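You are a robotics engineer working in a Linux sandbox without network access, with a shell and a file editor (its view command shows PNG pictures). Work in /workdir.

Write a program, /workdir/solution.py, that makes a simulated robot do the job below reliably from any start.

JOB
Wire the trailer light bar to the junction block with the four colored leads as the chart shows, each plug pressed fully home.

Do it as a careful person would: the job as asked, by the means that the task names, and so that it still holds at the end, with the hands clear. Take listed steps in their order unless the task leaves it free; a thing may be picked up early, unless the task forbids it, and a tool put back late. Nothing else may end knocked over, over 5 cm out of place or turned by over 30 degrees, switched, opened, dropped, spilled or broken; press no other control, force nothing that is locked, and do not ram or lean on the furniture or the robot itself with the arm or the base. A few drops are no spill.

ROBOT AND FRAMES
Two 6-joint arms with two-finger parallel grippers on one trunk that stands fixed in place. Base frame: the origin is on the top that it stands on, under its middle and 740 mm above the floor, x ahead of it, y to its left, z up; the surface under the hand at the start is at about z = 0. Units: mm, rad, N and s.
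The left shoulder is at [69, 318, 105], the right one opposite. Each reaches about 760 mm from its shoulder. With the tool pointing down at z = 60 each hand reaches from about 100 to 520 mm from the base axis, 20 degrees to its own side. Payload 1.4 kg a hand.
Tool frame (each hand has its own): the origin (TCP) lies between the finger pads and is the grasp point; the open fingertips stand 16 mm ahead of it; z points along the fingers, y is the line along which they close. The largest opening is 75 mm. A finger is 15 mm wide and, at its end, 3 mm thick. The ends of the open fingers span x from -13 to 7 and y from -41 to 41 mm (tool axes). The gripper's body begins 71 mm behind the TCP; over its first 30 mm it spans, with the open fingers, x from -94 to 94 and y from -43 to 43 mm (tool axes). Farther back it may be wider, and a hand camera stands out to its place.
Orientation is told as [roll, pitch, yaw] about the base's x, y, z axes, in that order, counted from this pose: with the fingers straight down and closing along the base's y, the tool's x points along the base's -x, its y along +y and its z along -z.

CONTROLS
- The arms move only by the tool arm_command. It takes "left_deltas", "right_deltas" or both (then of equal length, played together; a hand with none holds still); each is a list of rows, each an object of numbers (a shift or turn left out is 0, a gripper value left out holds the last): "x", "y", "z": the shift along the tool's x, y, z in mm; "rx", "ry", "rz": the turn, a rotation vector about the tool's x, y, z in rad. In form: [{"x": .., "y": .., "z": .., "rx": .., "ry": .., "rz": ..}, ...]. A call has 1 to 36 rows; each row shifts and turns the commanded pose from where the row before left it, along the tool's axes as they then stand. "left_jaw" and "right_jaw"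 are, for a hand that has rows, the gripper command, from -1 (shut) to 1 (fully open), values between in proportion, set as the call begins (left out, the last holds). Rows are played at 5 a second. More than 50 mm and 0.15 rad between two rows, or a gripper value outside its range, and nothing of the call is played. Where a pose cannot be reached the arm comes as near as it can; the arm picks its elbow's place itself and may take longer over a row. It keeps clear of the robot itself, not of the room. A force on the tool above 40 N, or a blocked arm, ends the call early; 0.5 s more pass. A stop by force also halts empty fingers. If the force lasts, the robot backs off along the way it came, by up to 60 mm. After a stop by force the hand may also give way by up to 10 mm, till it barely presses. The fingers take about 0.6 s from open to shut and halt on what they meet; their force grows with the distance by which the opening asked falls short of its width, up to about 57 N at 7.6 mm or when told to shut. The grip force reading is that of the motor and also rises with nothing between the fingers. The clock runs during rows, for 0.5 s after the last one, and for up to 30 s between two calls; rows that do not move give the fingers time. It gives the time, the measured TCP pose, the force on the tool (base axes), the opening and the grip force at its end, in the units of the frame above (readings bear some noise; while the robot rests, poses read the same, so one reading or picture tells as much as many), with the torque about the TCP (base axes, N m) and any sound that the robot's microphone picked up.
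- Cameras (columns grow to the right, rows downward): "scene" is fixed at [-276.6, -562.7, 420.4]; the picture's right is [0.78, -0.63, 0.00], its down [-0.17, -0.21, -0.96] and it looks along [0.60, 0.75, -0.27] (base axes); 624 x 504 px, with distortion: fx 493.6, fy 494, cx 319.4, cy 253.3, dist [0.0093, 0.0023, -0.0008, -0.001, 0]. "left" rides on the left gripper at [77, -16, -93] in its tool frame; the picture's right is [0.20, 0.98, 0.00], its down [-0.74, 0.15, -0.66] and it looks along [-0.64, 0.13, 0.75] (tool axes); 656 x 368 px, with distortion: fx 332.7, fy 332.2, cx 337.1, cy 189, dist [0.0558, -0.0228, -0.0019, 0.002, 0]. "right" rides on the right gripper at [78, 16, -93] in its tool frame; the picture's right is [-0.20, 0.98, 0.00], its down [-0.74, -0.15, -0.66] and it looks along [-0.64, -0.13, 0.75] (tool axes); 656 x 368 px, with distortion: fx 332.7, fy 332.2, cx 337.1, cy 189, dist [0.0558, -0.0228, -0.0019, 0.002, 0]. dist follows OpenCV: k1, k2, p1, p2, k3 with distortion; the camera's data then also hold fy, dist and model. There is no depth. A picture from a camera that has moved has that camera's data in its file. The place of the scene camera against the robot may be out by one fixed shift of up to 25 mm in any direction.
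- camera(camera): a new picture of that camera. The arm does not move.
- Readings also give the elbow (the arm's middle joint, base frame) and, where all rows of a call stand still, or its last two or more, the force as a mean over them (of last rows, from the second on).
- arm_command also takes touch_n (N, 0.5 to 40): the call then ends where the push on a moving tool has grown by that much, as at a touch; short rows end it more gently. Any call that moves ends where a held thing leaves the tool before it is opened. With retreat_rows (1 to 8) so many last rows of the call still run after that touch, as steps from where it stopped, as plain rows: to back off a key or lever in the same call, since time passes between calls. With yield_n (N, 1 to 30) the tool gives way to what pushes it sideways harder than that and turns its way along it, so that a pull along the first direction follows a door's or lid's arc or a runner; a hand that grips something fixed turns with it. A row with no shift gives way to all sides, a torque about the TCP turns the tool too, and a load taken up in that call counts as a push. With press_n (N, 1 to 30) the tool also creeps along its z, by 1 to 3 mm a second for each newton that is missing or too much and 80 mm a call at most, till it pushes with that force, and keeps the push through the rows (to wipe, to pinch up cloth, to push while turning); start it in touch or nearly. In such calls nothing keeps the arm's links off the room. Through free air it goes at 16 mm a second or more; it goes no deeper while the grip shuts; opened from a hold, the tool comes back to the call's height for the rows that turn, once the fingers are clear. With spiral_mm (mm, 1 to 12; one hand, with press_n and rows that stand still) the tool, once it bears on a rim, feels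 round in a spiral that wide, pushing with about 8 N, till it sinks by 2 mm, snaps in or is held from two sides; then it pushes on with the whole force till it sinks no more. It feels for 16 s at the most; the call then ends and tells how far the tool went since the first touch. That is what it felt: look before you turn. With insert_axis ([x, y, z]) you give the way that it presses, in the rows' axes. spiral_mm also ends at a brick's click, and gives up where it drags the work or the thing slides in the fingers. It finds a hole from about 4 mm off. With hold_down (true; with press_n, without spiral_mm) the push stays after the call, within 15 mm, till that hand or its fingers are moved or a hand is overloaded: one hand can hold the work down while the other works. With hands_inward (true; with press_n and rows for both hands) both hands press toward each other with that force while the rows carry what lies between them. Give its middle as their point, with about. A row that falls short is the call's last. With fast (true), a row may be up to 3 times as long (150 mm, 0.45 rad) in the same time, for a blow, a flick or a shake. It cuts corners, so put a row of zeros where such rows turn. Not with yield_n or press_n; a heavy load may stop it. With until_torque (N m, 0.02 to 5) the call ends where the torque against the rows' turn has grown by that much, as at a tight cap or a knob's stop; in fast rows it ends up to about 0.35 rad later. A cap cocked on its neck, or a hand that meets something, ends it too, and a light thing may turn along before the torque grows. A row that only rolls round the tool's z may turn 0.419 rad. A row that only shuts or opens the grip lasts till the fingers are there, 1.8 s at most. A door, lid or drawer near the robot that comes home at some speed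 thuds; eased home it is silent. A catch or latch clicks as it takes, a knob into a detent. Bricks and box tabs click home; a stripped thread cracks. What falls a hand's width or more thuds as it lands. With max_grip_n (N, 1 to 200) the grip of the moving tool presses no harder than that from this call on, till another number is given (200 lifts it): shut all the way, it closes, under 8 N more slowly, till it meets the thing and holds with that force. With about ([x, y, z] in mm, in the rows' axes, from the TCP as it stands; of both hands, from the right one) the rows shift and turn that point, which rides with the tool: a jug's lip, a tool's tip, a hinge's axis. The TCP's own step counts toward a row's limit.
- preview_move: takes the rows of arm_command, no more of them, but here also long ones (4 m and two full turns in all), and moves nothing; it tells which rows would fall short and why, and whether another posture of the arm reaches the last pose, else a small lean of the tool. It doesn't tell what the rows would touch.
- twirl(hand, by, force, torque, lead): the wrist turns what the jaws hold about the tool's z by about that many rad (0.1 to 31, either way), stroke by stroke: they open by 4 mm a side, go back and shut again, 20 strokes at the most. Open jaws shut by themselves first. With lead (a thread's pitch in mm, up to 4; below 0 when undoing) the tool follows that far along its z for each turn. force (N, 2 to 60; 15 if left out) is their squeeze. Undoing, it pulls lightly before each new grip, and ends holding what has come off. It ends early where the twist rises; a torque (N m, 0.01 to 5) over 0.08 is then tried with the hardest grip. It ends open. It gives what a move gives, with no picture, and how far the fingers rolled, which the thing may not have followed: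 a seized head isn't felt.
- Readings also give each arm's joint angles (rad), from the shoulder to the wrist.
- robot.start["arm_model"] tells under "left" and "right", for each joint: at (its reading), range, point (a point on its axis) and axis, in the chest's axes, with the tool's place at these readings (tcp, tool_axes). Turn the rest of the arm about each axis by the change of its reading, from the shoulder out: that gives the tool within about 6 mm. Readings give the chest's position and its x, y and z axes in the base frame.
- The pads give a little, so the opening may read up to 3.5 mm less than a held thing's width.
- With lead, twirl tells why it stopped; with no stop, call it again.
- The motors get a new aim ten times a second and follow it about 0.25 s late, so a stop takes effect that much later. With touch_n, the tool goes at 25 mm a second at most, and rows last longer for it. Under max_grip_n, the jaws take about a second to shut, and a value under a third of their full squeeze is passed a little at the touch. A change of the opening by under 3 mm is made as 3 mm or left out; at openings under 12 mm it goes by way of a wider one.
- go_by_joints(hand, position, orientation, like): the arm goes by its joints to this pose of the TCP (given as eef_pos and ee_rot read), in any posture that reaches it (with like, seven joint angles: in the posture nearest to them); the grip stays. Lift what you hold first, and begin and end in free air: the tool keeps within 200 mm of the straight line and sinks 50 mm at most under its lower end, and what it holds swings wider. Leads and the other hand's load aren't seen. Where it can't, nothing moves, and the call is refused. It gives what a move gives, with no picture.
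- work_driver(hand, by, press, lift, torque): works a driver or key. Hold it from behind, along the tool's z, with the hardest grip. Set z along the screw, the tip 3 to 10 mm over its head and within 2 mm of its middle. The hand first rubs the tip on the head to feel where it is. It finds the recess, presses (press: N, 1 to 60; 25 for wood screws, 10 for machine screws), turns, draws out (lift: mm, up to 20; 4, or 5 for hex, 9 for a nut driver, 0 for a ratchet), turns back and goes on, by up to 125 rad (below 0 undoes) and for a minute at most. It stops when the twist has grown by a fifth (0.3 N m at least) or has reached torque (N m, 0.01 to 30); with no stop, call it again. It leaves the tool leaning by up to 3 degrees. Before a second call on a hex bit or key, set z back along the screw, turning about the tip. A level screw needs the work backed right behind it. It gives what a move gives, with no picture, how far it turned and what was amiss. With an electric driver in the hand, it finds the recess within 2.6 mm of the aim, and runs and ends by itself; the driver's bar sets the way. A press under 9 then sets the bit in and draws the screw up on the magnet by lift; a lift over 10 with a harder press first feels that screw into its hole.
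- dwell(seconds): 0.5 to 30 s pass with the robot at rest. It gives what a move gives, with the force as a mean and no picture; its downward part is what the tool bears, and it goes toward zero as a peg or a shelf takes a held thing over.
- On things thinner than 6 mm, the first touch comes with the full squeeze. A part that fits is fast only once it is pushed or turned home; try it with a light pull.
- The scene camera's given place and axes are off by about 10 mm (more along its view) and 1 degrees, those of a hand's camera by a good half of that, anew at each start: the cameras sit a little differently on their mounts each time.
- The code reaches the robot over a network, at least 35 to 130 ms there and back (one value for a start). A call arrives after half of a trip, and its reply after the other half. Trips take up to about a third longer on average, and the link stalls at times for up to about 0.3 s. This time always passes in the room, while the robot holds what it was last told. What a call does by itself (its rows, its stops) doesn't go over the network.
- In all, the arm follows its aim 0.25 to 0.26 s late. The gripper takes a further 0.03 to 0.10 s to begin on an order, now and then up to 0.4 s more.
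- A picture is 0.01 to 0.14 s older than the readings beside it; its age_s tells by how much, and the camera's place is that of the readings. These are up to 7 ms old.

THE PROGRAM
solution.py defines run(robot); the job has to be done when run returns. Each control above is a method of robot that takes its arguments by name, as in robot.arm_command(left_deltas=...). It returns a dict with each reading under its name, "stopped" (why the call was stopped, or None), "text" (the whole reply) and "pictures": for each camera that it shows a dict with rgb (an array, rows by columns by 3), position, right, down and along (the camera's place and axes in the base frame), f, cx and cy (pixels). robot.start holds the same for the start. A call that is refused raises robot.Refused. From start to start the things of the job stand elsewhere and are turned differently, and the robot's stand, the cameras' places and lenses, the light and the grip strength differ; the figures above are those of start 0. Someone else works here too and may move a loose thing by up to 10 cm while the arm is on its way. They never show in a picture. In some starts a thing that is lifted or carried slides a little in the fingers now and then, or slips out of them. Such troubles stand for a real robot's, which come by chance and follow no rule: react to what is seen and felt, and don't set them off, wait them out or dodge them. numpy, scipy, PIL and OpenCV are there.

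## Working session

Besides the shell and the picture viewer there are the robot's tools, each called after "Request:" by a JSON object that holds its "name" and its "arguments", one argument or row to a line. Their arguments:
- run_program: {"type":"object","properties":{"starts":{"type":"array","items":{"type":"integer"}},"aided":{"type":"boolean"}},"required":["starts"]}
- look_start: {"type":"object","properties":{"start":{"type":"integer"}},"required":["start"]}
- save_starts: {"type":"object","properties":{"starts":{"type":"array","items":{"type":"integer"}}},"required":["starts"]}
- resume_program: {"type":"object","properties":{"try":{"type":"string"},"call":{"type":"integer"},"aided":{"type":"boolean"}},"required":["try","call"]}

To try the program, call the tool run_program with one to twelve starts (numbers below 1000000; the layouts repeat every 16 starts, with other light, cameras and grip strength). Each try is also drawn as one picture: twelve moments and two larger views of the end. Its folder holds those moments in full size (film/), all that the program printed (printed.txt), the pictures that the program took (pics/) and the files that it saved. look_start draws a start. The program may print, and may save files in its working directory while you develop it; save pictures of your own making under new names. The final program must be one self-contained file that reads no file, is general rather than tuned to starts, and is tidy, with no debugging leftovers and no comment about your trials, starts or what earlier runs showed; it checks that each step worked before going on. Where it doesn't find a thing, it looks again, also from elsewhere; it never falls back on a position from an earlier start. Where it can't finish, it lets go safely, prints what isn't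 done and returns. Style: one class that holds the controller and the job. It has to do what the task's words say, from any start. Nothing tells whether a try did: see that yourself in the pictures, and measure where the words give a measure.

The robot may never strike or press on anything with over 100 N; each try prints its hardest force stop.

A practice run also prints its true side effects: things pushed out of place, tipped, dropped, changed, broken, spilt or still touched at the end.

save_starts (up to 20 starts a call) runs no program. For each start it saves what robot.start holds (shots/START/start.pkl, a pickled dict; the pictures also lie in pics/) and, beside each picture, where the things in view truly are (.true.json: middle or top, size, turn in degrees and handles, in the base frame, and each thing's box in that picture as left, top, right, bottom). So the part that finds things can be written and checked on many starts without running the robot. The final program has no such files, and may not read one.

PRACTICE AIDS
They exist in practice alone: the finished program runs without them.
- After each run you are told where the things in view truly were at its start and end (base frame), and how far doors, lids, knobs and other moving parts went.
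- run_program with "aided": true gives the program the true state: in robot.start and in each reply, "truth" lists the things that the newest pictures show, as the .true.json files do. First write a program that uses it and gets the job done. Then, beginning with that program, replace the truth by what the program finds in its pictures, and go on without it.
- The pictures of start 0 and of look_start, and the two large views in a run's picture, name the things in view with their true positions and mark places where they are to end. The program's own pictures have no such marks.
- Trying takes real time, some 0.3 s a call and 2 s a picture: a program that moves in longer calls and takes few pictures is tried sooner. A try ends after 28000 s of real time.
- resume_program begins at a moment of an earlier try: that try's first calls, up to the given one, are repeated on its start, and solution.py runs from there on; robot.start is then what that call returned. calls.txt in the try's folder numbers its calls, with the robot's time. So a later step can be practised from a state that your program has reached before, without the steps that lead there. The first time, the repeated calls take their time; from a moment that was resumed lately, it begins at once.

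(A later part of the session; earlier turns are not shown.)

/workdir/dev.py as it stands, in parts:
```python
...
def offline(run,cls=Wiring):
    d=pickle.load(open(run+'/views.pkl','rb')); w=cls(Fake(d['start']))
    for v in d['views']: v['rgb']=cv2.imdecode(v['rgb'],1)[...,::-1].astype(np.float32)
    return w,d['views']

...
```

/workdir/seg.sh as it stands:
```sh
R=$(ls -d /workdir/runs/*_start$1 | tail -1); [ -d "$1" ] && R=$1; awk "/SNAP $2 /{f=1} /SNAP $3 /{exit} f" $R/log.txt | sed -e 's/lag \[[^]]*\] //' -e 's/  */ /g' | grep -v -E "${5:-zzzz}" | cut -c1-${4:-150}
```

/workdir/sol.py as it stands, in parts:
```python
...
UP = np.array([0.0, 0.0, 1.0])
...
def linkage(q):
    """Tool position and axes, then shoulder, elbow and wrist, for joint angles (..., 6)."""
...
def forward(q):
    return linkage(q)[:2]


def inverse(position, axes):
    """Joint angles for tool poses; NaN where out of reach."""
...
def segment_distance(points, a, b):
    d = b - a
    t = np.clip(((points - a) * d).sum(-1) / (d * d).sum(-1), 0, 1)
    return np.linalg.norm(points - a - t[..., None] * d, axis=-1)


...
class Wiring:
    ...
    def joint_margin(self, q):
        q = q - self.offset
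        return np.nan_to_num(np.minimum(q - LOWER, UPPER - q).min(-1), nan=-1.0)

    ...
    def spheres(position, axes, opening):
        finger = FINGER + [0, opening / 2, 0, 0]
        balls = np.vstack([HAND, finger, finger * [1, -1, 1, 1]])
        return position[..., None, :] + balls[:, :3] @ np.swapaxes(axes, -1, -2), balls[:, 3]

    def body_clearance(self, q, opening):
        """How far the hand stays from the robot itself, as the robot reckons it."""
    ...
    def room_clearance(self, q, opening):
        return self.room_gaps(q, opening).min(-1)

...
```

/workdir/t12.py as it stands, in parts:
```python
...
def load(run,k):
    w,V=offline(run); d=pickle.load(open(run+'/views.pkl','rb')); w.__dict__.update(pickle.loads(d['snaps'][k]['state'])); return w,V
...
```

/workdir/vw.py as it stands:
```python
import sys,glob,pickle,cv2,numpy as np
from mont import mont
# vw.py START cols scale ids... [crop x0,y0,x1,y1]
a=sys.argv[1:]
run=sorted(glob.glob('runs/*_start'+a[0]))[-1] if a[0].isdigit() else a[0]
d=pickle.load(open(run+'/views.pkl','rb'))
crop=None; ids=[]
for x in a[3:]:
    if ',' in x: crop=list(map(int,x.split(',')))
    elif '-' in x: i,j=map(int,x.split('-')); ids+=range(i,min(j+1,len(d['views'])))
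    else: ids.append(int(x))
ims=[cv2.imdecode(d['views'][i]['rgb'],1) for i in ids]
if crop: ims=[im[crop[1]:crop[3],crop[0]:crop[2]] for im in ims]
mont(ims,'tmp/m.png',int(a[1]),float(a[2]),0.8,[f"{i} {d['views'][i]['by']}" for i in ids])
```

Request:
{"name": "run_program", "arguments": {
  "starts": [50,41,52,53,54,55,56,57,58,61,62,63],
  "aided": true
}}

```text
start 50: the program ran to its end; ended at 627 s after 388 calls; force stops 1, the hardest at 40 N; side effects: none; picture: runs/053_start50/film.png
truly, at the start (base frame, mm): white lamp lead middle [119.0, -33.0, 3.0]; white bullet plug middle [174.0, 88.0, 7.0], turned 128.0 degrees; white bullet plug middle [209.0, 65.0, 7.0], turned -3.0 degrees; brown lamp lead middle [144.0, 520.0, 3.0]; brown bullet plug middle [172.0, 390.0, 7.0], turned 172.0 degrees; brown bullet plug middle [211.0, 406.0, 7.0], turned 63.0 degrees; yellow lamp lead middle [307.0, 572.0, 3.0]; yellow bullet plug middle [275.0, 446.0, 7.0], turned 90.0 degrees; yellow bullet plug middle [316.0, 438.0, 7.0], turned 94.0 degrees; green lamp lead middle [305.0, -40.0, 3.0]; green bullet plug middle [261.0, 85.0, 7.0], turned 172.0 degrees; green bullet plug middle [302.0, 93.0, 7.0], turned 42.0 degrees
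truly, at the end (base frame, mm): white lamp lead middle [334.0, 225.0, 126.0]; white bullet plug middle [416.0, 220.0, 54.0], turned -55.0 degrees; white bullet plug middle [258.0, 339.0, 54.0], turned -35.0 degrees; brown lamp lead middle [347.0, 358.0, 64.0]; brown bullet plug middle [258.0, 293.0, 54.0], turned -130.0 degrees; brown bullet plug middle [416.0, 320.0, 54.0], turned -35.0 degrees; yellow lamp lead middle [307.0, 378.0, 73.0]; yellow bullet plug middle [258.0, 247.0, 54.0], turned 126.0 degrees; yellow bullet plug middle [416.0, 420.0, 54.0], turned -104.0 degrees; green lamp lead middle [316.0, 142.0, 154.0]; green bullet plug middle [258.0, 201.0, 54.0], turned -65.0 degrees; green bullet plug middle [416.0, 120.0, 54.0], turned -70.0 degrees

start 41: the program ran to its end; ended at 614 s after 375 calls; force stops 1, the hardest at 40 N; side effects: none; picture: runs/053_start41/film.png
truly, at the start (base frame, mm): white lamp lead middle [168.0, -25.0, 5.0]; white bullet plug middle [95.0, 92.0, 7.0], turned -163.0 degrees; white bullet plug middle [134.0, 95.0, 7.0], turned -137.0 degrees; brown lamp lead middle [224.0, 547.0, 3.0]; brown bullet plug middle [186.0, 417.0, 7.0], turned 73.0 degrees; brown bullet plug middle [214.0, 420.0, 7.0], turned -138.0 degrees; yellow lamp lead middle [271.0, 528.0, 3.0]; yellow bullet plug middle [290.0, 391.0, 7.0], turned -173.0 degrees; yellow bullet plug middle [327.0, 416.0, 7.0], turned -169.0 degrees; green lamp lead middle [193.0, -48.0, 3.0]; green bullet plug middle [218.0, 86.0, 7.0], turned 130.0 degrees; green bullet plug middle [259.0, 64.0, 7.0], turned -162.0 degrees; light bar chart middle [586.0, 347.0, 133.0], turned -92.0 degrees
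truly, at the end (base frame, mm): white lamp lead middle [325.0, 175.0, 92.0]; white bullet plug middle [416.0, 170.0, 54.0], turned 129.0 degrees; white bullet plug middle [258.0, 289.0, 54.0], turned -45.0 degrees; brown lamp lead middle [345.0, 327.0, 70.0]; brown bullet plug middle [416.0, 270.0, 54.0], turned -125.0 degrees; brown bullet plug middle [258.0, 243.0, 54.0], turned -135.0 degrees; yellow lamp lead middle [318.0, 329.0, 59.0]; yellow bullet plug middle [258.0, 197.0, 54.0], turned 121.0 degrees; yellow bullet plug middle [416.0, 370.0, 55.0], turned -104.0 degrees; green lamp lead middle [317.0, 90.0, 93.0]; green bullet plug middle [416.0, 70.0, 54.0], turned -66.0 degrees; green bullet plug middle [258.0, 151.0, 54.0], turned -155.0 degrees; light bar chart middle [586.0, 347.0, 133.0], turned -92.0 degrees

start 52: the program ran to its end; ended at 710 s after 416 calls; force stops 0; side effects: none; picture: runs/053_start52/film.png
truly, at the start (base frame, mm): white lamp lead middle [166.0, 38.0, 3.0]; white bullet plug middle [141.0, 168.0, 7.0], turned 164.0 degrees; white bullet plug middle [183.0, 169.0, 7.0], turned 33.0 degrees; brown lamp lead middle [249.0, 545.0, 3.0]; brown bullet plug middle [173.0, 441.0, 7.0], turned 173.0 degrees; brown bullet plug middle [207.0, 416.0, 7.0], turned 135.0 degrees; yellow lamp lead middle [309.0, 556.0, 4.0]; yellow bullet plug middle [292.0, 423.0, 7.0], turned -1.0 degrees; yellow bullet plug middle [335.0, 427.0, 7.0], turned 5.0 degrees; green lamp lead middle [313.0, -14.0, 3.0]; green bullet plug middle [290.0, 113.0, 7.0], turned 121.0 degrees; green bullet plug middle [332.0, 119.0, 7.0], turned 70.0 degrees
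truly, at the end (base frame, mm): white lamp lead middle [354.0, 208.0, 99.0]; white bullet plug middle [416.0, 220.0, 54.0], turned -55.0 degrees; white bullet plug middle [258.0, 339.0, 54.0], turned 150.0 degrees; brown lamp lead middle [371.0, 347.0, 76.0]; brown bullet plug middle [258.0, 293.0, 54.0], turned -134.0 degrees; brown bullet plug middle [416.0, 320.0, 54.0], turned -40.0 degrees; yellow lamp lead middle [306.0, 383.0, 62.0]; yellow bullet plug middle [258.0, 247.0, 54.0], turned -144.0 degrees; yellow bullet plug middle [416.0, 420.0, 54.0], turned -108.0 degrees; green lamp lead middle [341.0, 165.0, 109.0]; green bullet plug middle [416.0, 120.0, 54.0], turned -66.0 degrees; green bullet plug middle [258.0, 201.0, 54.0], turned -154.0 degrees

start 53: the program ran to its end; ended at 550 s after 336 calls; force stops 0; side effects: none; picture: runs/053_start53/film.png
truly, at the start (base frame, mm): white lamp lead middle [120.0, 7.0, 3.0]; brown lamp lead middle [96.0, 572.0, 3.0]; brown bullet plug middle [99.0, 439.0, 7.0], turned 161.0 degrees; brown bullet plug middle [141.0, 447.0, 7.0], turned 53.0 degrees; yellow lamp lead middle [300.0, 553.0, 3.0]; yellow bullet plug middle [276.0, 423.0, 7.0], turned 125.0 degrees; yellow bullet plug middle [318.0, 422.0, 7.0], turned 152.0 degrees; green lamp lead middle [265.0, -27.0, 3.0]; green bullet plug middle [284.0, 104.0, 7.0], turned 144.0 degrees; green bullet plug middle [324.0, 91.0, 7.0], turned 13.0 degrees; light bar chart middle [583.0, 257.0, 133.0], turned -94.0 degrees
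truly, at the end (base frame, mm): white lamp lead middle [353.0, 207.0, 88.0]; white bullet plug middle [416.0, 220.0, 54.0], turned -55.0 degrees; white bullet plug middle [258.0, 339.0, 54.0], turned -125.0 degrees; brown lamp lead middle [368.0, 350.0, 73.0]; brown bullet plug middle [258.0, 293.0, 54.0], turned -130.0 degrees; brown bullet plug middle [416.0, 320.0, 54.0], turned -35.0 degrees; yellow lamp lead middle [307.0, 383.0, 61.0]; yellow bullet plug middle [258.0, 247.0, 54.0], turned -145.0 degrees; yellow bullet plug middle [416.0, 420.0, 54.0], turned -109.0 degrees; green lamp lead middle [342.0, 108.0, 67.0]; green bullet plug middle [258.0, 201.0, 54.0], turned -65.0 degrees; green bullet plug middle [416.0, 120.0, 54.0], turned -70.0 degrees; light bar chart middle [583.0, 257.0, 133.0], turned -94.0 degrees

start 54: the program ran to its end; ended at 594 s after 374 calls; force stops 0; side effects: none; picture: runs/053_start54/film.png
truly, at the start (base frame, mm): white lamp lead middle [257.0, -48.0, 3.0]; white bullet plug middle [180.0, 57.0, 7.0], turned -149.0 degrees; white bullet plug middle [218.0, 80.0, 7.0], turned -174.0 degrees; brown lamp lead middle [176.0, 601.0, 3.0]; brown bullet plug middle [173.0, 468.0, 7.0], turned 159.0 degrees; brown bullet plug middle [214.0, 474.0, 7.0], turned 50.0 degrees; yellow lamp lead middle [303.0, 593.0, 3.0]; yellow bullet plug middle [267.0, 465.0, 7.0], turned 120.0 degrees; yellow bullet plug middle [309.0, 460.0, 7.0], turned 147.0 degrees; green lamp lead middle [259.0, -77.0, 4.0]; green bullet plug middle [252.0, 56.0, 7.0], turned -95.0 degrees; green bullet plug middle [296.0, 51.0, 7.0], turned -129.0 degrees
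truly, at the end (base frame, mm): white lamp lead middle [326.0, 211.0, 93.0]; white bullet plug middle [416.0, 220.0, 54.0], turned -139.0 degrees; white bullet plug middle [258.0, 339.0, 54.0], turned 146.0 degrees; brown lamp lead middle [370.0, 346.0, 79.0]; brown bullet plug middle [258.0, 293.0, 54.0], turned -133.0 degrees; brown bullet plug middle [415.0, 319.0, 55.0], turned -39.0 degrees; yellow lamp lead middle [307.0, 383.0, 61.0]; yellow bullet plug middle [258.0, 247.0, 54.0], turned -143.0 degrees; yellow bullet plug middle [416.0, 420.0, 54.0], turned -112.0 degrees; green lamp lead middle [348.0, 133.0, 85.0]; green bullet plug middle [258.0, 201.0, 54.0], turned 26.0 degrees; green bullet plug middle [416.0, 120.0, 54.0], turned -64.0 degrees

start 55: the program ran to its end; ended at 602 s after 355 calls; force stops 0; side effects: none; picture: runs/053_start55/film.png
truly, at the start (base frame, mm): white lamp lead middle [171.0, -7.0, 3.0]; white bullet plug middle [173.0, 126.0, 7.0], turned 152.0 degrees; white bullet plug middle [214.0, 119.0, 7.0], turned 21.0 degrees; brown lamp lead middle [144.0, 557.0, 3.0]; brown bullet plug middle [152.0, 425.0, 7.0], turned 37.0 degrees; yellow lamp lead middle [210.0, 555.0, 3.0]; yellow bullet plug middle [196.0, 424.0, 7.0], turned 130.0 degrees; yellow bullet plug middle [238.0, 426.0, 7.0], turned 156.0 degrees; green lamp lead middle [312.0, -43.0, 3.0]; green bullet plug middle [277.0, 82.0, 7.0], turned 123.0 degrees; green bullet plug middle [318.0, 92.0, 7.0], turned 81.0 degrees
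truly, at the end (base frame, mm): white lamp lead middle [332.0, 212.0, 116.0]; white bullet plug middle [416.0, 220.0, 54.0], turned -55.0 degrees; white bullet plug middle [258.0, 339.0, 54.0], turned -120.0 degrees; brown lamp lead middle [334.0, 350.0, 59.0]; brown bullet plug middle [258.0, 293.0, 54.0], turned -130.0 degrees; brown bullet plug middle [416.0, 320.0, 54.0], turned -30.0 degrees; yellow lamp lead middle [322.0, 362.0, 54.0]; yellow bullet plug middle [416.0, 420.0, 54.0], turned -108.0 degrees; yellow bullet plug middle [258.0, 247.0, 54.0], turned -139.0 degrees; green lamp lead middle [318.0, 160.0, 137.0]; green bullet plug middle [258.0, 201.0, 54.0], turned -65.0 degrees; green bullet plug middle [416.0, 120.0, 54.0], turned -70.0 degrees

start 56: the program ran to its end; ended at 757 s after 438 calls; force stops 1, the hardest at 40 N; side effects: none; picture: runs/053_start56/film.png
truly, at the start (base frame, mm): white lamp lead middle [188.0, 39.0, 4.0]; white bullet plug middle [115.0, 152.0, 7.0], turned 55.0 degrees; white bullet plug middle [155.0, 165.0, 7.0], turned 42.0 degrees; brown lamp lead middle [226.0, 568.0, 3.0]; brown bullet plug middle [171.0, 448.0, 7.0], turned 135.0 degrees; brown bullet plug middle [211.0, 436.0, 7.0], turned 27.0 degrees; yellow lamp lead middle [321.0, 575.0, 3.0]; yellow bullet plug middle [268.0, 461.0, 7.0], turned 53.0 degrees; yellow bullet plug middle [305.0, 440.0, 7.0], turned 96.0 degrees; green lamp lead middle [255.0, 24.0, 3.0]; green bullet plug middle [292.0, 152.0, 7.0], turned 40.0 degrees; green bullet plug middle [329.0, 134.0, 7.0], turned 144.0 degrees
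truly, at the end (base frame, mm): white lamp lead middle [326.0, 217.0, 66.0]; white bullet plug middle [258.0, 339.0, 54.0], turned -30.0 degrees; white bullet plug middle [416.0, 220.0, 54.0], turned -55.0 degrees; brown lamp lead middle [368.0, 347.0, 71.0]; brown bullet plug middle [258.0, 293.0, 54.0], turned -129.0 degrees; brown bullet plug middle [416.0, 320.0, 54.0], turned -39.0 degrees; yellow lamp lead middle [302.0, 383.0, 63.0]; yellow bullet plug middle [258.0, 247.0, 54.0], turned -144.0 degrees; yellow bullet plug middle [416.0, 420.0, 54.0], turned -108.0 degrees; green lamp lead middle [319.0, 83.0, 79.0]; green bullet plug middle [258.0, 201.0, 54.0], turned -64.0 degrees; green bullet plug middle [416.0, 120.0, 54.0], turned -70.0 degrees

start 57: the program ran to its end; ended at 1158 s after 667 calls; force stops 0; side effects: none; picture: runs/053_start57/film.png
truly, at the start (base frame, mm): white lamp lead middle [168.0, -25.0, 5.0]; white bullet plug middle [95.0, 92.0, 7.0], turned -163.0 degrees; white bullet plug middle [134.0, 95.0, 7.0], turned -137.0 degrees; brown lamp lead middle [224.0, 547.0, 3.0]; brown bullet plug middle [186.0, 417.0, 7.0], turned 73.0 degrees; brown bullet plug middle [214.0, 420.0, 7.0], turned -138.0 degrees; yellow lamp lead middle [271.0, 528.0, 3.0]; yellow bullet plug middle [290.0, 391.0, 7.0], turned -173.0 degrees; yellow bullet plug middle [327.0, 416.0, 7.0], turned -169.0 degrees; green lamp lead middle [193.0, -48.0, 3.0]; light bar chart middle [586.0, 347.0, 133.0], turned -92.0 degrees
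truly, at the end (base frame, mm): white lamp lead middle [326.0, 175.0, 91.0]; white bullet plug middle [416.0, 170.0, 54.0], turned -141.0 degrees; white bullet plug middle [258.0, 289.0, 54.0], turned -45.0 degrees; brown lamp lead middle [328.0, 266.0, 73.0]; brown bullet plug middle [259.0, 243.0, 55.0], turned -132.0 degrees; brown bullet plug middle [416.0, 269.0, 55.0], turned -131.0 degrees; yellow lamp lead middle [333.0, 297.0, 59.0]; yellow bullet plug middle [416.0, 370.0, 54.0], turned -109.0 degrees; yellow bullet plug middle [258.0, 197.0, 54.0], turned -154.0 degrees; green lamp lead middle [315.0, 89.0, 96.0]; green bullet plug middle [416.0, 70.0, 54.0], turned -66.0 degrees; green bullet plug middle [258.0, 151.0, 54.0], turned -155.0 degrees; light bar chart middle [586.0, 347.0, 133.0], turned -92.0 degrees

start 58: the program ran to its end; ended at 631 s after 392 calls; force stops 1, the hardest at 40 N; side effects: none; picture: runs/053_start58/film.png
truly, at the start (base frame, mm): white lamp lead middle [71.0, -76.0, 3.0]; brown lamp lead middle [196.0, 535.0, 3.0]; brown bullet plug middle [151.0, 410.0, 7.0], turned 140.0 degrees; brown bullet plug middle [192.0, 402.0, 7.0], turned 32.0 degrees; yellow lamp lead middle [325.0, 502.0, 3.0]; yellow bullet plug middle [297.0, 393.0, 7.0], turned -15.0 degrees; yellow bullet plug middle [331.0, 369.0, 7.0], turned 120.0 degrees; green lamp lead middle [311.0, -78.0, 3.0]; green bullet plug middle [284.0, 52.0, 7.0], turned 165.0 degrees; green bullet plug middle [326.0, 54.0, 7.0], turned 34.0 degrees; light bar chart middle [554.0, 221.0, 133.0], turned -89.0 degrees
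truly, at the end (base frame, mm): white lamp lead middle [318.0, 161.0, 111.0]; white bullet plug middle [416.0, 170.0, 55.0], turned -72.0 degrees; white bullet plug middle [258.0, 289.0, 54.0], turned -135.0 degrees; brown lamp lead middle [346.0, 314.0, 67.0]; brown bullet plug middle [258.0, 243.0, 54.0], turned -135.0 degrees; brown bullet plug middle [416.0, 270.0, 54.0], turned -35.0 degrees; yellow lamp lead middle [329.0, 313.0, 58.0]; yellow bullet plug middle [416.0, 370.0, 54.0], turned -105.0 degrees; yellow bullet plug middle [258.0, 197.0, 54.0], turned -135.0 degrees; green lamp lead middle [308.0, 105.0, 113.0]; green bullet plug middle [258.0, 151.0, 54.0], turned -66.0 degrees; green bullet plug middle [416.0, 70.0, 54.0], turned -66.0 degrees; light bar chart middle [554.0, 221.0, 133.0], turned -89.0 degrees

start 61: the program ran to its end; ended at 931 s after 546 calls; force stops 1, the hardest at 40 N; side effects: none; picture: runs/053_start61/film.png
truly, at the start (base frame, mm): white lamp lead middle [150.0, -72.0, 3.0]; white bullet plug middle [182.0, 56.0, 7.0], turned 139.0 degrees; white bullet plug middle [221.0, 40.0, 7.0], turned 8.0 degrees; brown lamp lead middle [161.0, 597.0, 3.0]; brown bullet plug middle [210.0, 474.0, 7.0], turned 55.0 degrees; yellow lamp lead middle [308.0, 584.0, 3.0]; yellow bullet plug middle [290.0, 458.0, 7.0], turned 85.0 degrees; yellow bullet plug middle [332.0, 451.0, 7.0], turned 130.0 degrees; green lamp lead middle [321.0, -13.0, 3.0]; green bullet plug middle [297.0, 106.0, 7.0], turned 160.0 degrees; green bullet plug middle [336.0, 122.0, 7.0], turned 59.0 degrees
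truly, at the end (base frame, mm): white lamp lead middle [325.0, 216.0, 95.0]; white bullet plug middle [416.0, 220.0, 54.0], turned -55.0 degrees; white bullet plug middle [258.0, 339.0, 54.0], turned -30.0 degrees; brown lamp lead middle [338.0, 353.0, 67.0]; brown bullet plug middle [258.0, 293.0, 54.0], turned -134.0 degrees; brown bullet plug middle [416.0, 320.0, 54.0], turned -40.0 degrees; yellow lamp lead middle [318.0, 367.0, 56.0]; yellow bullet plug middle [416.0, 420.0, 54.0], turned -109.0 degrees; yellow bullet plug middle [258.0, 247.0, 54.0], turned -144.0 degrees; green lamp lead middle [309.0, 133.0, 79.0]; green bullet plug middle [416.0, 120.0, 54.0], turned -71.0 degrees; green bullet plug middle [258.0, 201.0, 54.0], turned -65.0 degrees

start 62: the program ran to its end; ended at 645 s after 400 calls; force stops 1, the hardest at 40 N; side effects: bar lead white is still touched; picture: runs/053_start62/film.png
truly, at the start (base frame, mm): white lamp lead middle [131.0, -27.0, 3.0]; white bullet plug middle [128.0, 105.0, 7.0], turned 154.0 degrees; white bullet plug middle [170.0, 100.0, 7.0], turned 23.0 degrees; brown lamp lead middle [80.0, 524.0, 3.0]; brown bullet plug middle [174.0, 430.0, 7.0], turned 79.0 degrees; yellow lamp lead middle [255.0, 521.0, 3.0]; yellow bullet plug middle [259.0, 389.0, 7.0], turned 138.0 degrees; yellow bullet plug middle [301.0, 397.0, 7.0], turned 165.0 degrees; green lamp lead middle [298.0, -58.0, 3.0]; green bullet plug middle [230.0, 56.0, 7.0], turned -176.0 degrees; green bullet plug middle [269.0, 71.0, 7.0], turned 53.0 degrees; light bar chart middle [592.0, 188.0, 133.0], turned -91.0 degrees
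truly, at the end (base frame, mm): white lamp lead middle [370.0, 253.0, 113.0]; white bullet plug middle [416.0, 170.0, 54.0], turned -55.0 degrees; white bullet plug middle [258.0, 289.0, 54.0], turned 136.0 degrees; brown lamp lead middle [365.0, 296.0, 70.0]; brown bullet plug middle [258.0, 243.0, 54.0], turned -173.0 degrees; brown bullet plug middle [416.0, 270.0, 54.0], turned -20.0 degrees; yellow lamp lead middle [305.0, 334.0, 62.0]; yellow bullet plug middle [258.0, 197.0, 54.0], turned -144.0 degrees; yellow bullet plug middle [416.0, 370.0, 54.0], turned -108.0 degrees; green lamp lead middle [323.0, 38.0, 65.0]; green bullet plug middle [258.0, 151.0, 54.0], turned -64.0 degrees; green bullet plug middle [416.0, 70.0, 54.0], turned -70.0 degrees; light bar chart middle [592.0, 188.0, 133.0], turned -91.0 degrees

start 63: the program ran to its end; ended at 647 s after 385 calls; force stops 0; side effects: none; picture: runs/053_start63/film.png
truly, at the start (base frame, mm): white lamp lead middle [174.0, 0.0, 3.0]; white bullet plug middle [86.0, 99.0, 7.0], turned -165.0 degrees; white bullet plug middle [121.0, 122.0, 7.0], turned 64.0 degrees; brown lamp lead middle [116.0, 546.0, 3.0]; yellow lamp lead middle [330.0, 602.0, 3.0]; yellow bullet plug middle [252.0, 495.0, 7.0], turned 100.0 degrees; yellow bullet plug middle [289.0, 476.0, 7.0], turned 127.0 degrees; green lamp lead middle [301.0, -68.0, 3.0]; green bullet plug middle [296.0, 64.0, 7.0], turned 155.0 degrees; green bullet plug middle [337.0, 59.0, 7.0], turned 24.0 degrees
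truly, at the end (base frame, mm): white lamp lead middle [331.0, 209.0, 86.0]; white bullet plug middle [416.0, 220.0, 54.0], turned -56.0 degrees; white bullet plug middle [258.0, 339.0, 54.0], turned -120.0 degrees; brown lamp lead middle [371.0, 346.0, 70.0]; brown bullet plug middle [258.0, 293.0, 54.0], turned -135.0 degrees; brown bullet plug middle [416.0, 320.0, 54.0], turned -40.0 degrees; yellow lamp lead middle [315.0, 383.0, 58.0]; yellow bullet plug middle [258.0, 247.0, 54.0], turned -150.0 degrees; yellow bullet plug middle [416.0, 420.0, 54.0], turned -109.0 degrees; green lamp lead middle [310.0, 148.0, 84.0]; green bullet plug middle [416.0, 120.0, 54.0], turned -66.0 degrees; green bullet plug middle [258.0, 201.0, 54.0], turned -65.0 degrees
```

```bash
cd /workdir && python sm.py runs/053_start* | grep -v -E "^#[0-9]+ \w+ \w+: v[0-9]+ pick\([^)]*\)( sq[0-9]+>[0-9.]+)? piv OK$|^real|^#[0-9]+ :"; tail -22 runs/053_start62/log.txt | cut -c1-200
```

```text
== 053_start41
#0 yellow LEFT: v7 pick(67,200 283d a61) piv [stop:force] OK
#18 white GROUND: v48 pick(-144,-174 168d a116) q3 laid[-160 -120 9] 140
RESULT 8 8 1:w54/0 2:b54/1 3:y54/0 4:g54/0 GROUND:w54/0 LEFT:y55/1 RIGHT:g54/0 TAIL:b54/1 t 610.3
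== 053_start50
#9 brown TAIL: v25 pick(-64,98 194d a90) [stop:force] !the arm was stopped on its way
#10 brown TAIL: v27 pick(-64,98 196d a116) q3 laid[-100 140 9] 220
RESULT 8 8 1:w54/0 2:b54/0 3:y54/0 4:g54/0 GROUND:w54/0 LEFT:y54/0 RIGHT:g54/0 TAIL:b54/0 t 621.4
== 053_start52
#9 brown TAIL: v25 pick(-63,98 358d a90) q1 laid[-120 140 9] 180
#17 green 4: v40 pick(80,-148 96d a79) q3 laid[ 20 -160 9] 100
#25 white 1: v55 pick(-47,-107 171d a70) q3 laid[-100 -120 9] 160
#27 white 1: v58 pick(-82,-123 177d a61) !the hand did not get down to the white plug
#28 white 1: v61 pick(-78,-121 179d a90) q2 laid[-140 -140 9] 180
RESULT 8 8 1:w54/0 2:b54/0 3:y54/0 4:g54/0 GROUND:w54/1 LEFT:y54/0 RIGHT:g54/0 TAIL:b54/1 t 704.6
== 053_start53
RESULT 8 8 1:w54/0 2:b54/0 3:y54/0 4:g54/0 GROUND:w54/1 LEFT:y54/0 RIGHT:g54/1 TAIL:b54/0 t 545.6
== 053_start54
#9 brown TAIL: v25 pick(-49,102 185d a90) q1 laid[-100 140 9] 180
RESULT 8 8 1:w54/0 2:b54/0 3:y54/0 4:g54/0 GROUND:w54/0 LEFT:y54/0 RIGHT:g54/0 TAIL:b55/3 t 588.6
== 053_start55
#9 brown TAIL: v25 pick(-100,117 178d a61) !the hand did not get down to the brown plug
#22 white 1: v52 pick(-46,-105 170d a90) q3 [stop:left] !slipped out on the way
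RESULT 8 8 1:w54/0 2:b54/0 3:y54/0 4:g54/0 GROUND:w54/0 LEFT:y54/0 RIGHT:g54/1 TAIL:b54/0 t 597.4
== 053_start56
#9 brown TAIL: v25 pick(-68,96 200d a61) q1 !was missed
#10 brown TAIL: v28 pick(-70,94 195d a116) q3 !was missed
#11 brown TAIL: v31 pick(-70,95 188d a90) q2 [stop:left] sq8>13.4 laid[-120 140 9] 120
#16 green RIGHT: v40 pick(71,-139 64d a61) piv [stop:force] OK
#19 green 4: v46 pick(39,-99 110d a79) sq15>14.9 !does not sit well in the fingers laid[ -0 -160 9] 100
RESULT 8 8 1:w54/0 2:b54/1 3:y54/1 4:g54/0 GROUND:w54/0 LEFT:y54/0 RIGHT:g54/0 TAIL:b54/0 t 750.9
== 053_start57
#3 yellow 3: v13 pick(81,82 264d a116) q3 laid[ 40 140 9] 280
#11 brown TAIL: v28 pick(-143,104 191d a58) q4 laid[-120 40 9] 240
#13 brown TAIL: v31 pick(-123,43 233d a61) [reach] !the arm was stopped on its way
#14 brown TAIL: v32 pick(-123,43 233d a79) !the hand did not get down to the brown plug
#15 brown TAIL: v35 pick(-123,43 232d a73) q4 !the hand did not get down to the brown plug
#16 brown TAIL: v38 pick(-124,43 232d a79) q2 [reach] laid[-120 -40 9] 240
#18 brown TAIL: v41 pick(-120,-40 243d a70) !the hand did not get down to the brown plug
#19 brown TAIL: v44 pick(-124,-33 240d a79) piv fail fail fail !did not go into socket TAIL laid[ 40 140 9] 120
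#25 brown TAIL: v60 pick(82,88 263d a116) q3 !was missed
#32 white GROUND: v77 pick(-147,-173 170d a116) q3 laid[-160 -120 9] 140
RESULT 7 7 1:w54/0 2:b54/2 3:y54/0 4:g54/0 GROUND:w54/0 LEFT:y54/1 RIGHT:g54/0 t 975.4
#41 brown TAIL: v96 pick(62,131 229d a90) q1 [stop:left] !slipped out on the way
#43 brown TAIL: v99 pick(62,138 222d a90) sq15>15.1 !does not sit well in the fingers laid[-20 160 9] 160
RESULT 8 8 1:w54/0 2:b55/2 3:y54/0 4:g54/0 GROUND:w54/0 LEFT:y54/1 RIGHT:g54/0 TAIL:b55/3 t 1154.0
== 053_start58
#9 brown TAIL: v25 pick(-96,113 179d a61) !does not sit well in the fingers laid[-100 60 9] 240
#11 brown TAIL: v29 pick(-106,57 216d a61) piv [stop:force] OK
RESULT 8 8 1:w54/0 2:b54/0 3:y54/0 4:g54/0 GROUND:w55/0 LEFT:y54/0 RIGHT:g54/0 TAIL:b54/0 t 627.7
== 053_start61
#0 yellow LEFT: v7 pick(72,185 262d a61) sq15>0.0 !was missed
#4 yellow 3: v16 pick(79,171 263d a107) q3 [stop:left] !was missed
#5 yellow 3: v19 pick(82,183 267d a116) q3 laid[ 40 140 9] 280
#7 yellow 3: v22 pick(40,142 234d a90) [stop:force] sq8>14.1 piv OK
#13 brown TAIL: v34 pick(-67,95 195d a90) q1 !was missed
#14 brown TAIL: v37 pick(-69,94 192d a116) q3 laid[-100 140 9] 220
#22 green 4: v52 pick(63,-143 120d a70) [stop:left] sq8>0.0 !was missed
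#23 green 4: v55 pick(70,-130 117d a79) q3 laid[ -20 -160 9] 200
#31 white 1: v72 pick(64,-188 196d a79) q2 !the hand did not get down to the white plug
#32 white 1: v75 pick(70,-182 194d a90) q2 laid[ -0 -220 9] 220
RESULT 8 8 1:w54/0 2:b54/0 3:y54/1 4:g54/1 GROUND:w54/0 LEFT:y54/1 RIGHT:g54/0 TAIL:b54/0 t 924.8
== 053_start62
#9 brown TAIL: v25 pick(-89,113 182d a61) !does not sit well in the fingers laid[-120 80 9] 220
#17 green 4: v41 pick(-32,-117 127d a79) [stop:force] sq8>13.5 piv OK
RESULT 8 8 1:w54/0 2:b54/0 3:y54/0 4:g54/0 GROUND:w54/0 LEFT:y54/1 RIGHT:g54/0 TAIL:b54/0 t 641.6
== 053_start63
#15 green 4: v37 pick(48,-189 132d a90) sq8>6.8 !was missed
RESULT 8 8 1:w54/0 2:b54/0 3:y54/0 4:g54/0 GROUND:w54/0 LEFT:y54/0 RIGHT:g54/0 TAIL:b54/1 t 641.5
   . 6 push<press t 621.5 p [260.8 293.5  71. ] lag [ 0. 47. 76. 73. 37.  0.] F [0.9, 1.2, 19.3] o 12.9 58.0 ['heard: snap']
   . 4 push<<genexpr> t 622.9 p [257.7 293.4  68.3] lag [ -3.  75. 116. 121.  62.   1.] F [-0.1, 1.5, 29.8] o 12.9 58.1 
   . 1 grip<press t 624.2 p [256.9 295.2  67.4] lag [  1.  72. 115. 119.  55.  -0.] F [-0.9, 0.0, 29.6] o 13.2 30.2 
   . 1 grip<press t 625.6 p [256.3 295.7  66.8] lag [  1.  69. 115. 118.  52.  -1.] F [0.3, 0.4, 29.9] o 13.2 23.8 
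   . 1 grip<press t 626.9 p [256.2 296.   64.6] lag [  2.  63. 111. 123.  52.   1.] F [3.3, 0.5, 25.1] o 13.5 19.4 
   . 3 unload<press t 628.1 p [261.4 295.4  68.5] lag [ 1. 10.  6. 13.  6.  1.] F [-1.4, -1.4, 2.9] o 13.5 17.5 
  PRESS True heard: snap depth -13.9
   . 1 grip<insert t 629.4 p [260.1 294.9  66.8] lag [-1.  2.  5.  9.  6.  1.] F [-0.9, 0.4, 0.3] o 25.4 0.1 
   . 9 rise<insert t 631.8 p [260.4 295.1 118.8] lag [  1.  -2. -10.   8.   0.  -1.] F [-1.3, -0.9, -1.7] o 25.4 0.0 
DONE white 1 az 135 t 631.8
SNAP 26 call 391 inspect []
   . 7 travel<view_of t 633.8 p [166.3 277.9 167. ] lag [16. -7.  5. 20. 17. 20.] F [1.0, 1.2, 0.9] o 74.9 0.1 
  LOOK 59 view_of
   . 6 travel<view_of t 635.7 p [343.7 309.2 195.8] lag [ -1.  18. -19.  13.  11.  -4.] F [-1.9, -0.3, -1.5] o 74.9 0.2 
  LOOK 60 view_of
   . 15 travel<view_of t 639.6 p [374.8 119.2 207.9] lag [ 1. -9.  7. -4. -5.  9.] F [3.3, -0.6, 2.1] o 74.9 0.1 
  LOOK 61 view_of
   . 6 travel<view_of t 641.6 p [218.9 201.6 209. ] lag [-3. -6. 12.  7.  8. 10.] F [0.0, -0.1, 1.1] o 74.9 0.1 
  LOOK 62 view_of
RESULT 8 8 1:w54/0 2:b54/0 3:y54/0 4:g54/0 GROUND:w54/0 LEFT:y54/1 RIGHT:g54/0 TAIL:b54/0 t 641.6
   . 13 travel<run t 644.8 p [405.1 295.  123.8] lag [-2. -3.  9. -6.  6. -4.] F [2.4, -0.7, 1.0] o 74.9 0.0 
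real time 1283 calls 333 band [ 5.721  8.357 10.156  7.844  8.596  8.346]
```

View /workdir/runs/053_start62/film.png

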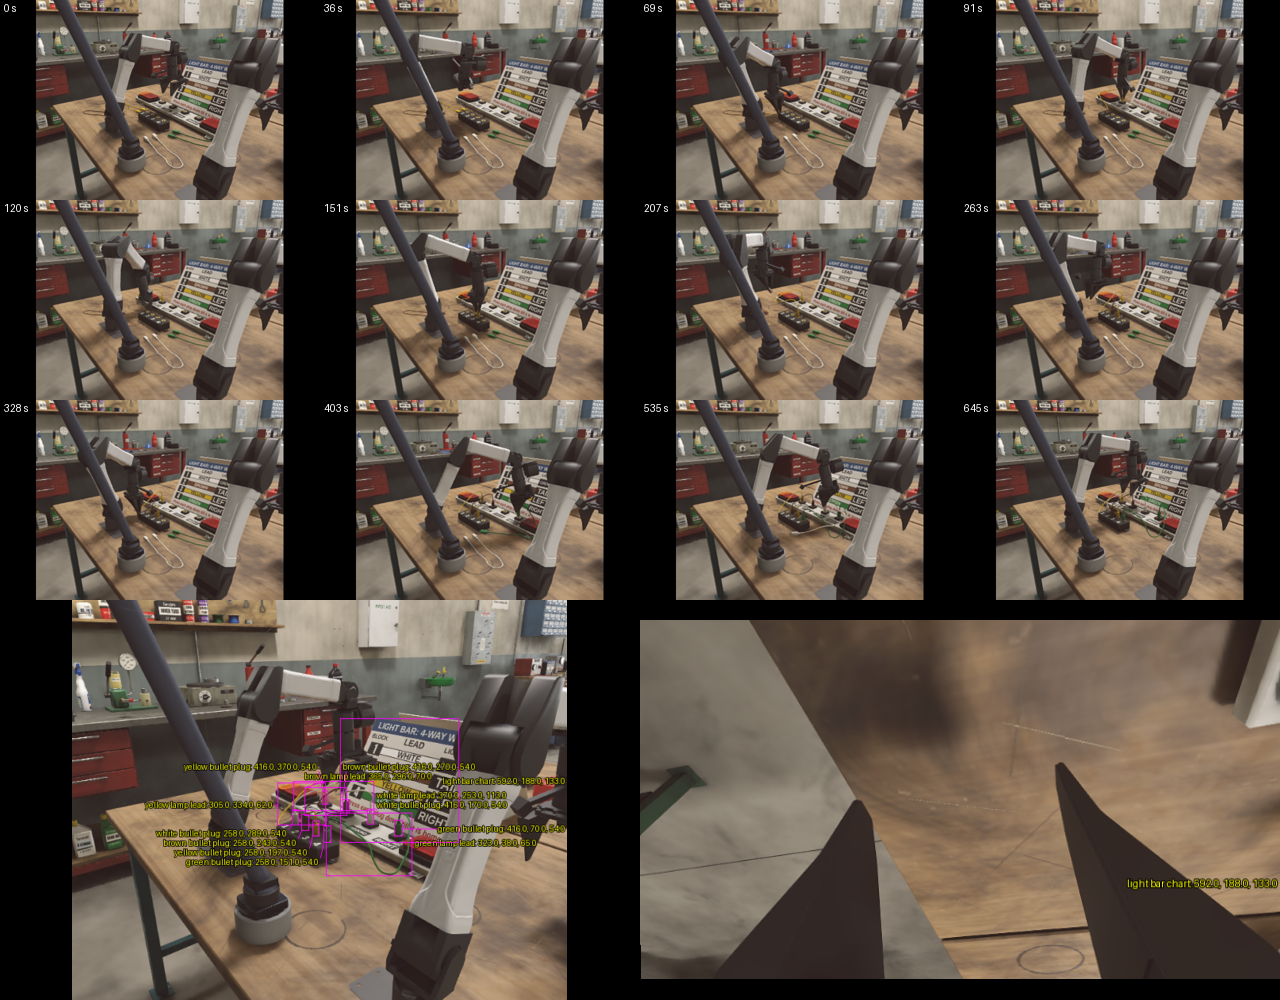

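```bash
cd /workdir && sh seg.sh runs/053_start50 9 11 300 | head -40; grep -n "stopped" -B3 -A3 runs/053_start{41,56,58}/log.txt | cut -c22-200 | grep -v "^--" | head -60
```

```text
SNAP 9 call 143 connect ['brown', 'TAIL']
 . 13 travel<view_of t 237.4 p [208.3 394.2 180.4] F [0.2, 0.9, 1.3] o 25.5 0.2 
 LOOK 25 view_of
PICK brown [-64. 98. 7.] 194 cost 4.0 angle 90 lean 0
 . 9 travel<approach t 241.7 p [202.6 370.1 73.7] F [0.4, -0.9, 1.5] o 40.3 0.0 
 LOOK 26 approach
 find 26 brown [(0.87, [-64, 97, 7], 190)] truth [([-1, 23, 54], 0), ([-65, 95, 7], 90)]
 . 1 travel<approach t 243.5 p [201.2 370.3 58.4] F [-0.3, 0.4, 2.7] o 40.3 0.1 ['stopped in row 1 (left hand): the force on the tool passed its limit at 40 N (the readings are from after the stop); the commanded pose is now the measured one']
TROUBLE the arm was stopped on its way
 . 1 unload<let_go t 244.2 p [201.3 370.1 58.5] F [-0.7, 0.5, 0.8] o 40.3 0.2 
 . 1 grip<let_go t 245.4 p [201.3 370.1 58.5] F [0.2, 0.6, 0.2] o 40.3 0.1 
SNAP 10 call 150 connect ['brown', 'TAIL']
 . 11 travel<view_of t 249.9 p [206.4 473.2 155.2] F [0.5, -0.8, 0.6] o 25.5 0.0 
 LOOK 27 view_of
PICK brown [-64. 98. 8.] 196 cost 5.17 angle 116 lean 0
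 . 26 travel<approach t 262.0 p [199.8 378.7 74.9] F [0.5, 0.4, 1.5] o 40.3 0.0 
 LOOK 28 approach
 find 28 brown [(0.82, [-65, 97, 8], 199)] truth [([-1, 23, 54], 0), ([-65, 95, 7], 90)]
 . 1 travel<approach t 263.6 p [198.2 377.1 48.7] F [1.3, 1.3, 0.7] o 40.3 0.1 
 LOOK 29 approach
 find 29 brown [(0.77, [-66, 99, 8], 204)] truth [([-1, 23, 54], 0), ([-65, 95, 7], 90)]
GRASP q 3 cost 4.9 tilt -0.45 lean 0.0 off [0. 0. 5.1]
 . 1 pick<pick t 265.2 p [198. 372.6 40.9] F [1.3, 2.0, 0.8] o 40.3 0.0 
 . 3 pick<pick t 266.4 p [195.9 374.1 23.9] F [0.4, -0.7, 1.4] o 40.3 0.1 
 . 1 grip<pick t 269.3 p [197. 376. 24.2] F [-0.6, 0.4, 2.8] o 30.2 16.9 
 . 4 pick<pick t 270.7 p [204.3 377.8 58.3] F [-5.0, 0.2, -0.8] o 30.2 16.4 
txt-64-   . 1 grip<press t 87.8 p [403.9 361.4  66.5] lag [  2. 123. 102.  45. -35.  -1.] F [1.3, 0.2, 28.3] o 13.3 27.9 
txt-65-   . 1 grip<press t 89.2 p [404.2 361.5  66.2] lag [  2. 123. 101.  48. -35.  -1.] F [0.8, 0.2, 26.7] o 13.3 22.4 
txt-66-   . 1 grip<press t 90.6 p [404.2 361.5  66.1] lag [  2. 123. 101.  48. -35.  -1.] F [1.4, 0.6, 26.8] o 13.3 21.9 
txt:67:   . 1 grip<press t 91.6 p [408.8 361.4  59.4] lag [0. 0. 0. 0. 0. 0.] F [1.3, 0.3, 6.2] o 13.7 13.8 ['stopped in row 3 (left hand): the force on the tool passed its limit 
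txt-68-   . 1 unload<press t 92.4 p [408.8 361.4  59.5] lag [ 0.  0.  0. -0.  0.  0.] F [0.9, 0.5, 3.2] o 13.7 13.7 
txt-69-  PRESS True heard: snap depth -27.1
txt-70-   . 1 grip<insert t 93.8 p [404.3 361.7  60.1] lag [ -2.   1.   2. -20.  -9.   1.] F [0.0, 0.7, 3.3] o 24.6 0.0 

txt-234-   . 6 close_on<close_on t 311.7 p [196.5 365.9  27.4] lag [ -0.   3.  13. -10.   6.  -2.] F [0.1, 1.2, 0.1] o 24.8 0.0 
txt-235-   . 1 grip<close_on t 313.9 p [197.5 369.3  26. ] lag [ 1.  5. 10.  6. -1. -7.] F [0.8, 1.8, 2.5] o 17.2 10.0 
txt-236-   . 6 push<close_on t 315.6 p [196.8 370.9  24. ] lag [ -4.  25.  46. -78.  74.   6.] F [0.8, 0.5, 16.3] o 17.2 11.0 
txt:237:   . 1 grip<close_on t 317.1 p [197.4 376.   20.5] lag [0. 0. 0. 0. 0. 0.] F [-1.0, 0.2, 2.8] o 13.9 4.1 ['stopped in row 3 (left hand): the held thing left the tool; the 
txt-238-   . 1 unload<close_on t 317.9 p [197.6 376.4  20.7] lag [-0.  1.  1.  0. -1. -0.] F [-0.2, -0.5, 1.0] o 13.9 4.4 
txt-239-   . 1 grip<close_on t 319.3 p [197.7 376.1  20.6] lag [-2. -0.  1.  0. -0. -1.] F [0.3, -0.7, -0.5] o 13.4 14.1 
txt-240-SQUARED 8 13.4

txt-366-  PROBE h -3.5 off 0.7 -0.3 F 7.1
txt-367-   . 6 push<press t 472.9 p [422.1 127.6  78.1] lag [-2. 98. 70. 36. 10. -2.] F [-0.4, -1.2, 20.8] o 12.8 52.7 ['heard: snap']
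txt-368-   . 5 push<<genexpr> t 474.5 p [419.2 129.9  71.5] lag [ -1. 147. 110.  52.  14.  -2.] F [0.0, -0.1, 29.4] o 12.8 51.9 
txt:369:   . 1 grip<press t 475.3 p [422.4 126.7  74. ] lag [0. 0. 0. 0. 0. 0.] F [1.6, -1.5, 4.6] o 13.2 25.4 ['stopped in row 2 (left hand): the force on the tool passed its lim
txt-370-   . 1 grip<press t 476.7 p [422.7 127.2  74.1] lag [ 1. -0.  0. -0. -0.  0.] F [0.2, 0.3, 0.6] o 13.2 25.5 
txt-371-   . 1 grip<press t 478.1 p [422.7 127.2  74.1] lag [ 1. -0.  0. -0. -0.  0.] F [0.5, 0.5, 1.9] o 13.4 16.3 
txt-372-   . 1 grip<press t 479.5 p [422.7 127.2  74.1] lag [ 1. -0.  0. -0. -0.  0.] F [0.1, 0.4, 1.2] o 13.4 16.5 

txt-279-   . 5 probe<probe t 321.6 p [409.1 261.   83.1] lag [ -3.  14.  22. -21.  -7.   5.] F [-0.3, -0.2, 5.4] o 13.0 55.0 
txt-280-  PROBE h -2.9 off -0.2 -0.1 F 5.4
txt-281-   . 6 push<press t 323.4 p [406.8 260.2  76.7] lag [ -0.  91.  73.  42. -50.   1.] F [-0.4, -1.0, 21.8] o 13.0 55.3 
txt:282:   . 3 push<press t 324.4 p [409.2 260.4  75.9] lag [0. 0. 0. 0. 0. 0.] F [1.0, -0.6, 2.6] o 13.0 55.0 ['heard: snap', 'stopped in row 3 (left hand): the force on the tool
txt-283-   . 9 push<<genexpr> t 326.9 p [403.6 259.6  67.3] lag [ -3. 124. 109.  76. -83.  -1.] F [0.7, 0.3, 31.2] o 13.0 55.0 
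txt-284-   . 1 grip<press t 328.3 p [403.4 260.2  62.5] lag [ -1. 113. 104.  82. -83.  -3.] F [2.9, 0.2, 28.6] o 13.1 23.7 
txt-285-   . 3 unload<press t 329.5 p [408.7 260.7  70.7] lag [ 0. 15. 12.  5. -7. -1.] F [-2.8, 1.6, 3.6] o 13.1 23.3 ls: cannot access '/workdir/runs/*_startruns/053_start50': No such file or directory
```

```bash
cd /workdir && cat > t35.py <<'EOF'
from dev import *
import t12
w,V=offline('runs/053_start50'); d=pickle.load(open('runs/053_start50/views.pkl','rb')); w.__dict__.update(pickle.loads(d['snaps'][9]['state']))
v=V[26]; q=v['q']+w.offset; p,R=forward(q); print('q',v['q'],'offset',w.offset,'p',p); print(R)
for dz in (0,15,28,50):
    qq=inverse(p-dz*UP,R); c,r=w.spheres(*forward(qq),40)
    print(dz,qq-w.offset,'body',w.body_clearance(qq,40).round(1),'room',w.room_clearance(qq,40).round(1),'margin',w.joint_margin(qq).round(3)); 
    pos,ax,sh,el,wr=linkage(qq-w.offset); print('  elbow',el.round(),'wrist',wr.round(),'sh',sh.round()); print(c[:8].round(), segment_distance(c[:8],sh,el).round(), segment_distance(c[:8],el,wr).round())
EOF
python t35.py; grep -A3 "LOOK 26 " runs/053_start50/log.txt | cut -c1-200; grep -B1 "LOOK 26 " runs/053_start50/log.txt | cut -c1-200; python vw.py runs/053_start50 2 1 25 26
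```

```text
q [-0.705 -0.369  2.34   1.204  1.571  1.14 ] offset [-0.    -0.003 -0.011 -0.021  0.002 -0.036] p [202.588 370.087  73.671]
[[ 0.236 -0.972 -0.   ]
 [-0.972 -0.236  0.002]
 [-0.002  0.    -1.   ]]
0 [-0.705 -0.369  2.34   1.204  1.571  1.14 ] body 46.2 room 17.1 margin 0.332
  elbow [  3. 251. 351.] wrist [192. 413. 311.] sh [ 75. 313. 105.]
[[241. 294. 178.]
 [228. 331. 191.]
 [176. 374. 158.]
 [225. 386. 158.]
 [162. 432. 162.]
 [210. 444. 162.]
 [193. 409. 164.]
 [192. 413. 209.]] [180. 172. 129. 174. 158. 197. 163. 181.] [184. 150. 158. 159. 153. 153. 147. 102.]
15 [-0.705 -0.357  2.394  1.139  1.571  1.14 ] body 44.8 room 5.4 margin 0.397
  elbow [  5. 253. 352.] wrist [192. 413. 296.] sh [ 75. 313. 105.]
[[241. 294. 163.]
 [228. 331. 176.]
 [176. 374. 143.]
 [225. 386. 143.]
 [162. 432. 147.]
 [210. 444. 147.]
 [193. 409. 149.]
 [192. 413. 194.]] [176. 167. 124. 170. 153. 193. 158. 175.] [185. 150. 159. 159. 153. 153. 147. 102.]
28 [-0.705 -0.343  2.438  1.081  1.571  1.14 ] body 45.4 room 4.7 margin 0.455
  elbow [  8. 255. 354.] wrist [192. 412. 283.] sh [ 75. 313. 105.]
[[241. 294. 150.]
 [228. 331. 163.]
 [176. 374. 130.]
 [225. 386. 130.]
 [162. 432. 134.]
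 [210. 444. 134.]
 [193. 409. 136.]
 [192. 413. 181.]] [172. 163. 120. 168. 150. 190. 155. 170.] [185. 150. 159. 159. 153. 154. 147. 102.]
50 [-0.705 -0.31   2.508  0.977  1.571  1.14 ] body 46.9 room 4.7 margin 0.546
  elbow [ 14. 261. 356.] wrist [192. 412. 261.] sh [ 75. 313. 105.]
[[241. 294. 128.]
 [228. 331. 141.]
 [176. 374. 108.]
 [225. 386. 108.]
 [162. 432. 112.]
 [210. 444. 112.]
 [193. 409. 114.]
 [192. 413. 159.]] [168. 157. 118. 166. 147. 188. 152. 163.] [185. 150. 159. 159. 154. 154. 147. 102.]
  LOOK 26 approach
  find 26 brown  [(0.87, [-64, 97, 7], 190)] truth [([-1, 23, 54], 0), ([-65, 95, 7], 90)]
   . 1 travel<approach t 243.5 p [201.2 370.3  58.4] lag [0. 0. 0. 0. 0. 0.] F [-0.3, 0.4, 2.7] o 40.3 0.1 ['stopped in row 1 (left hand): the force on the tool passed its limit at 40 N (the readings 
TROUBLE the arm was stopped on its way
   . 9 travel<approach t 241.7 p [202.6 370.1  73.7] lag [ 6.  2. 16. -5.  7.  4.] F [0.4, -0.9, 1.5] o 40.3 0.0 
  LOOK 26 approach
```

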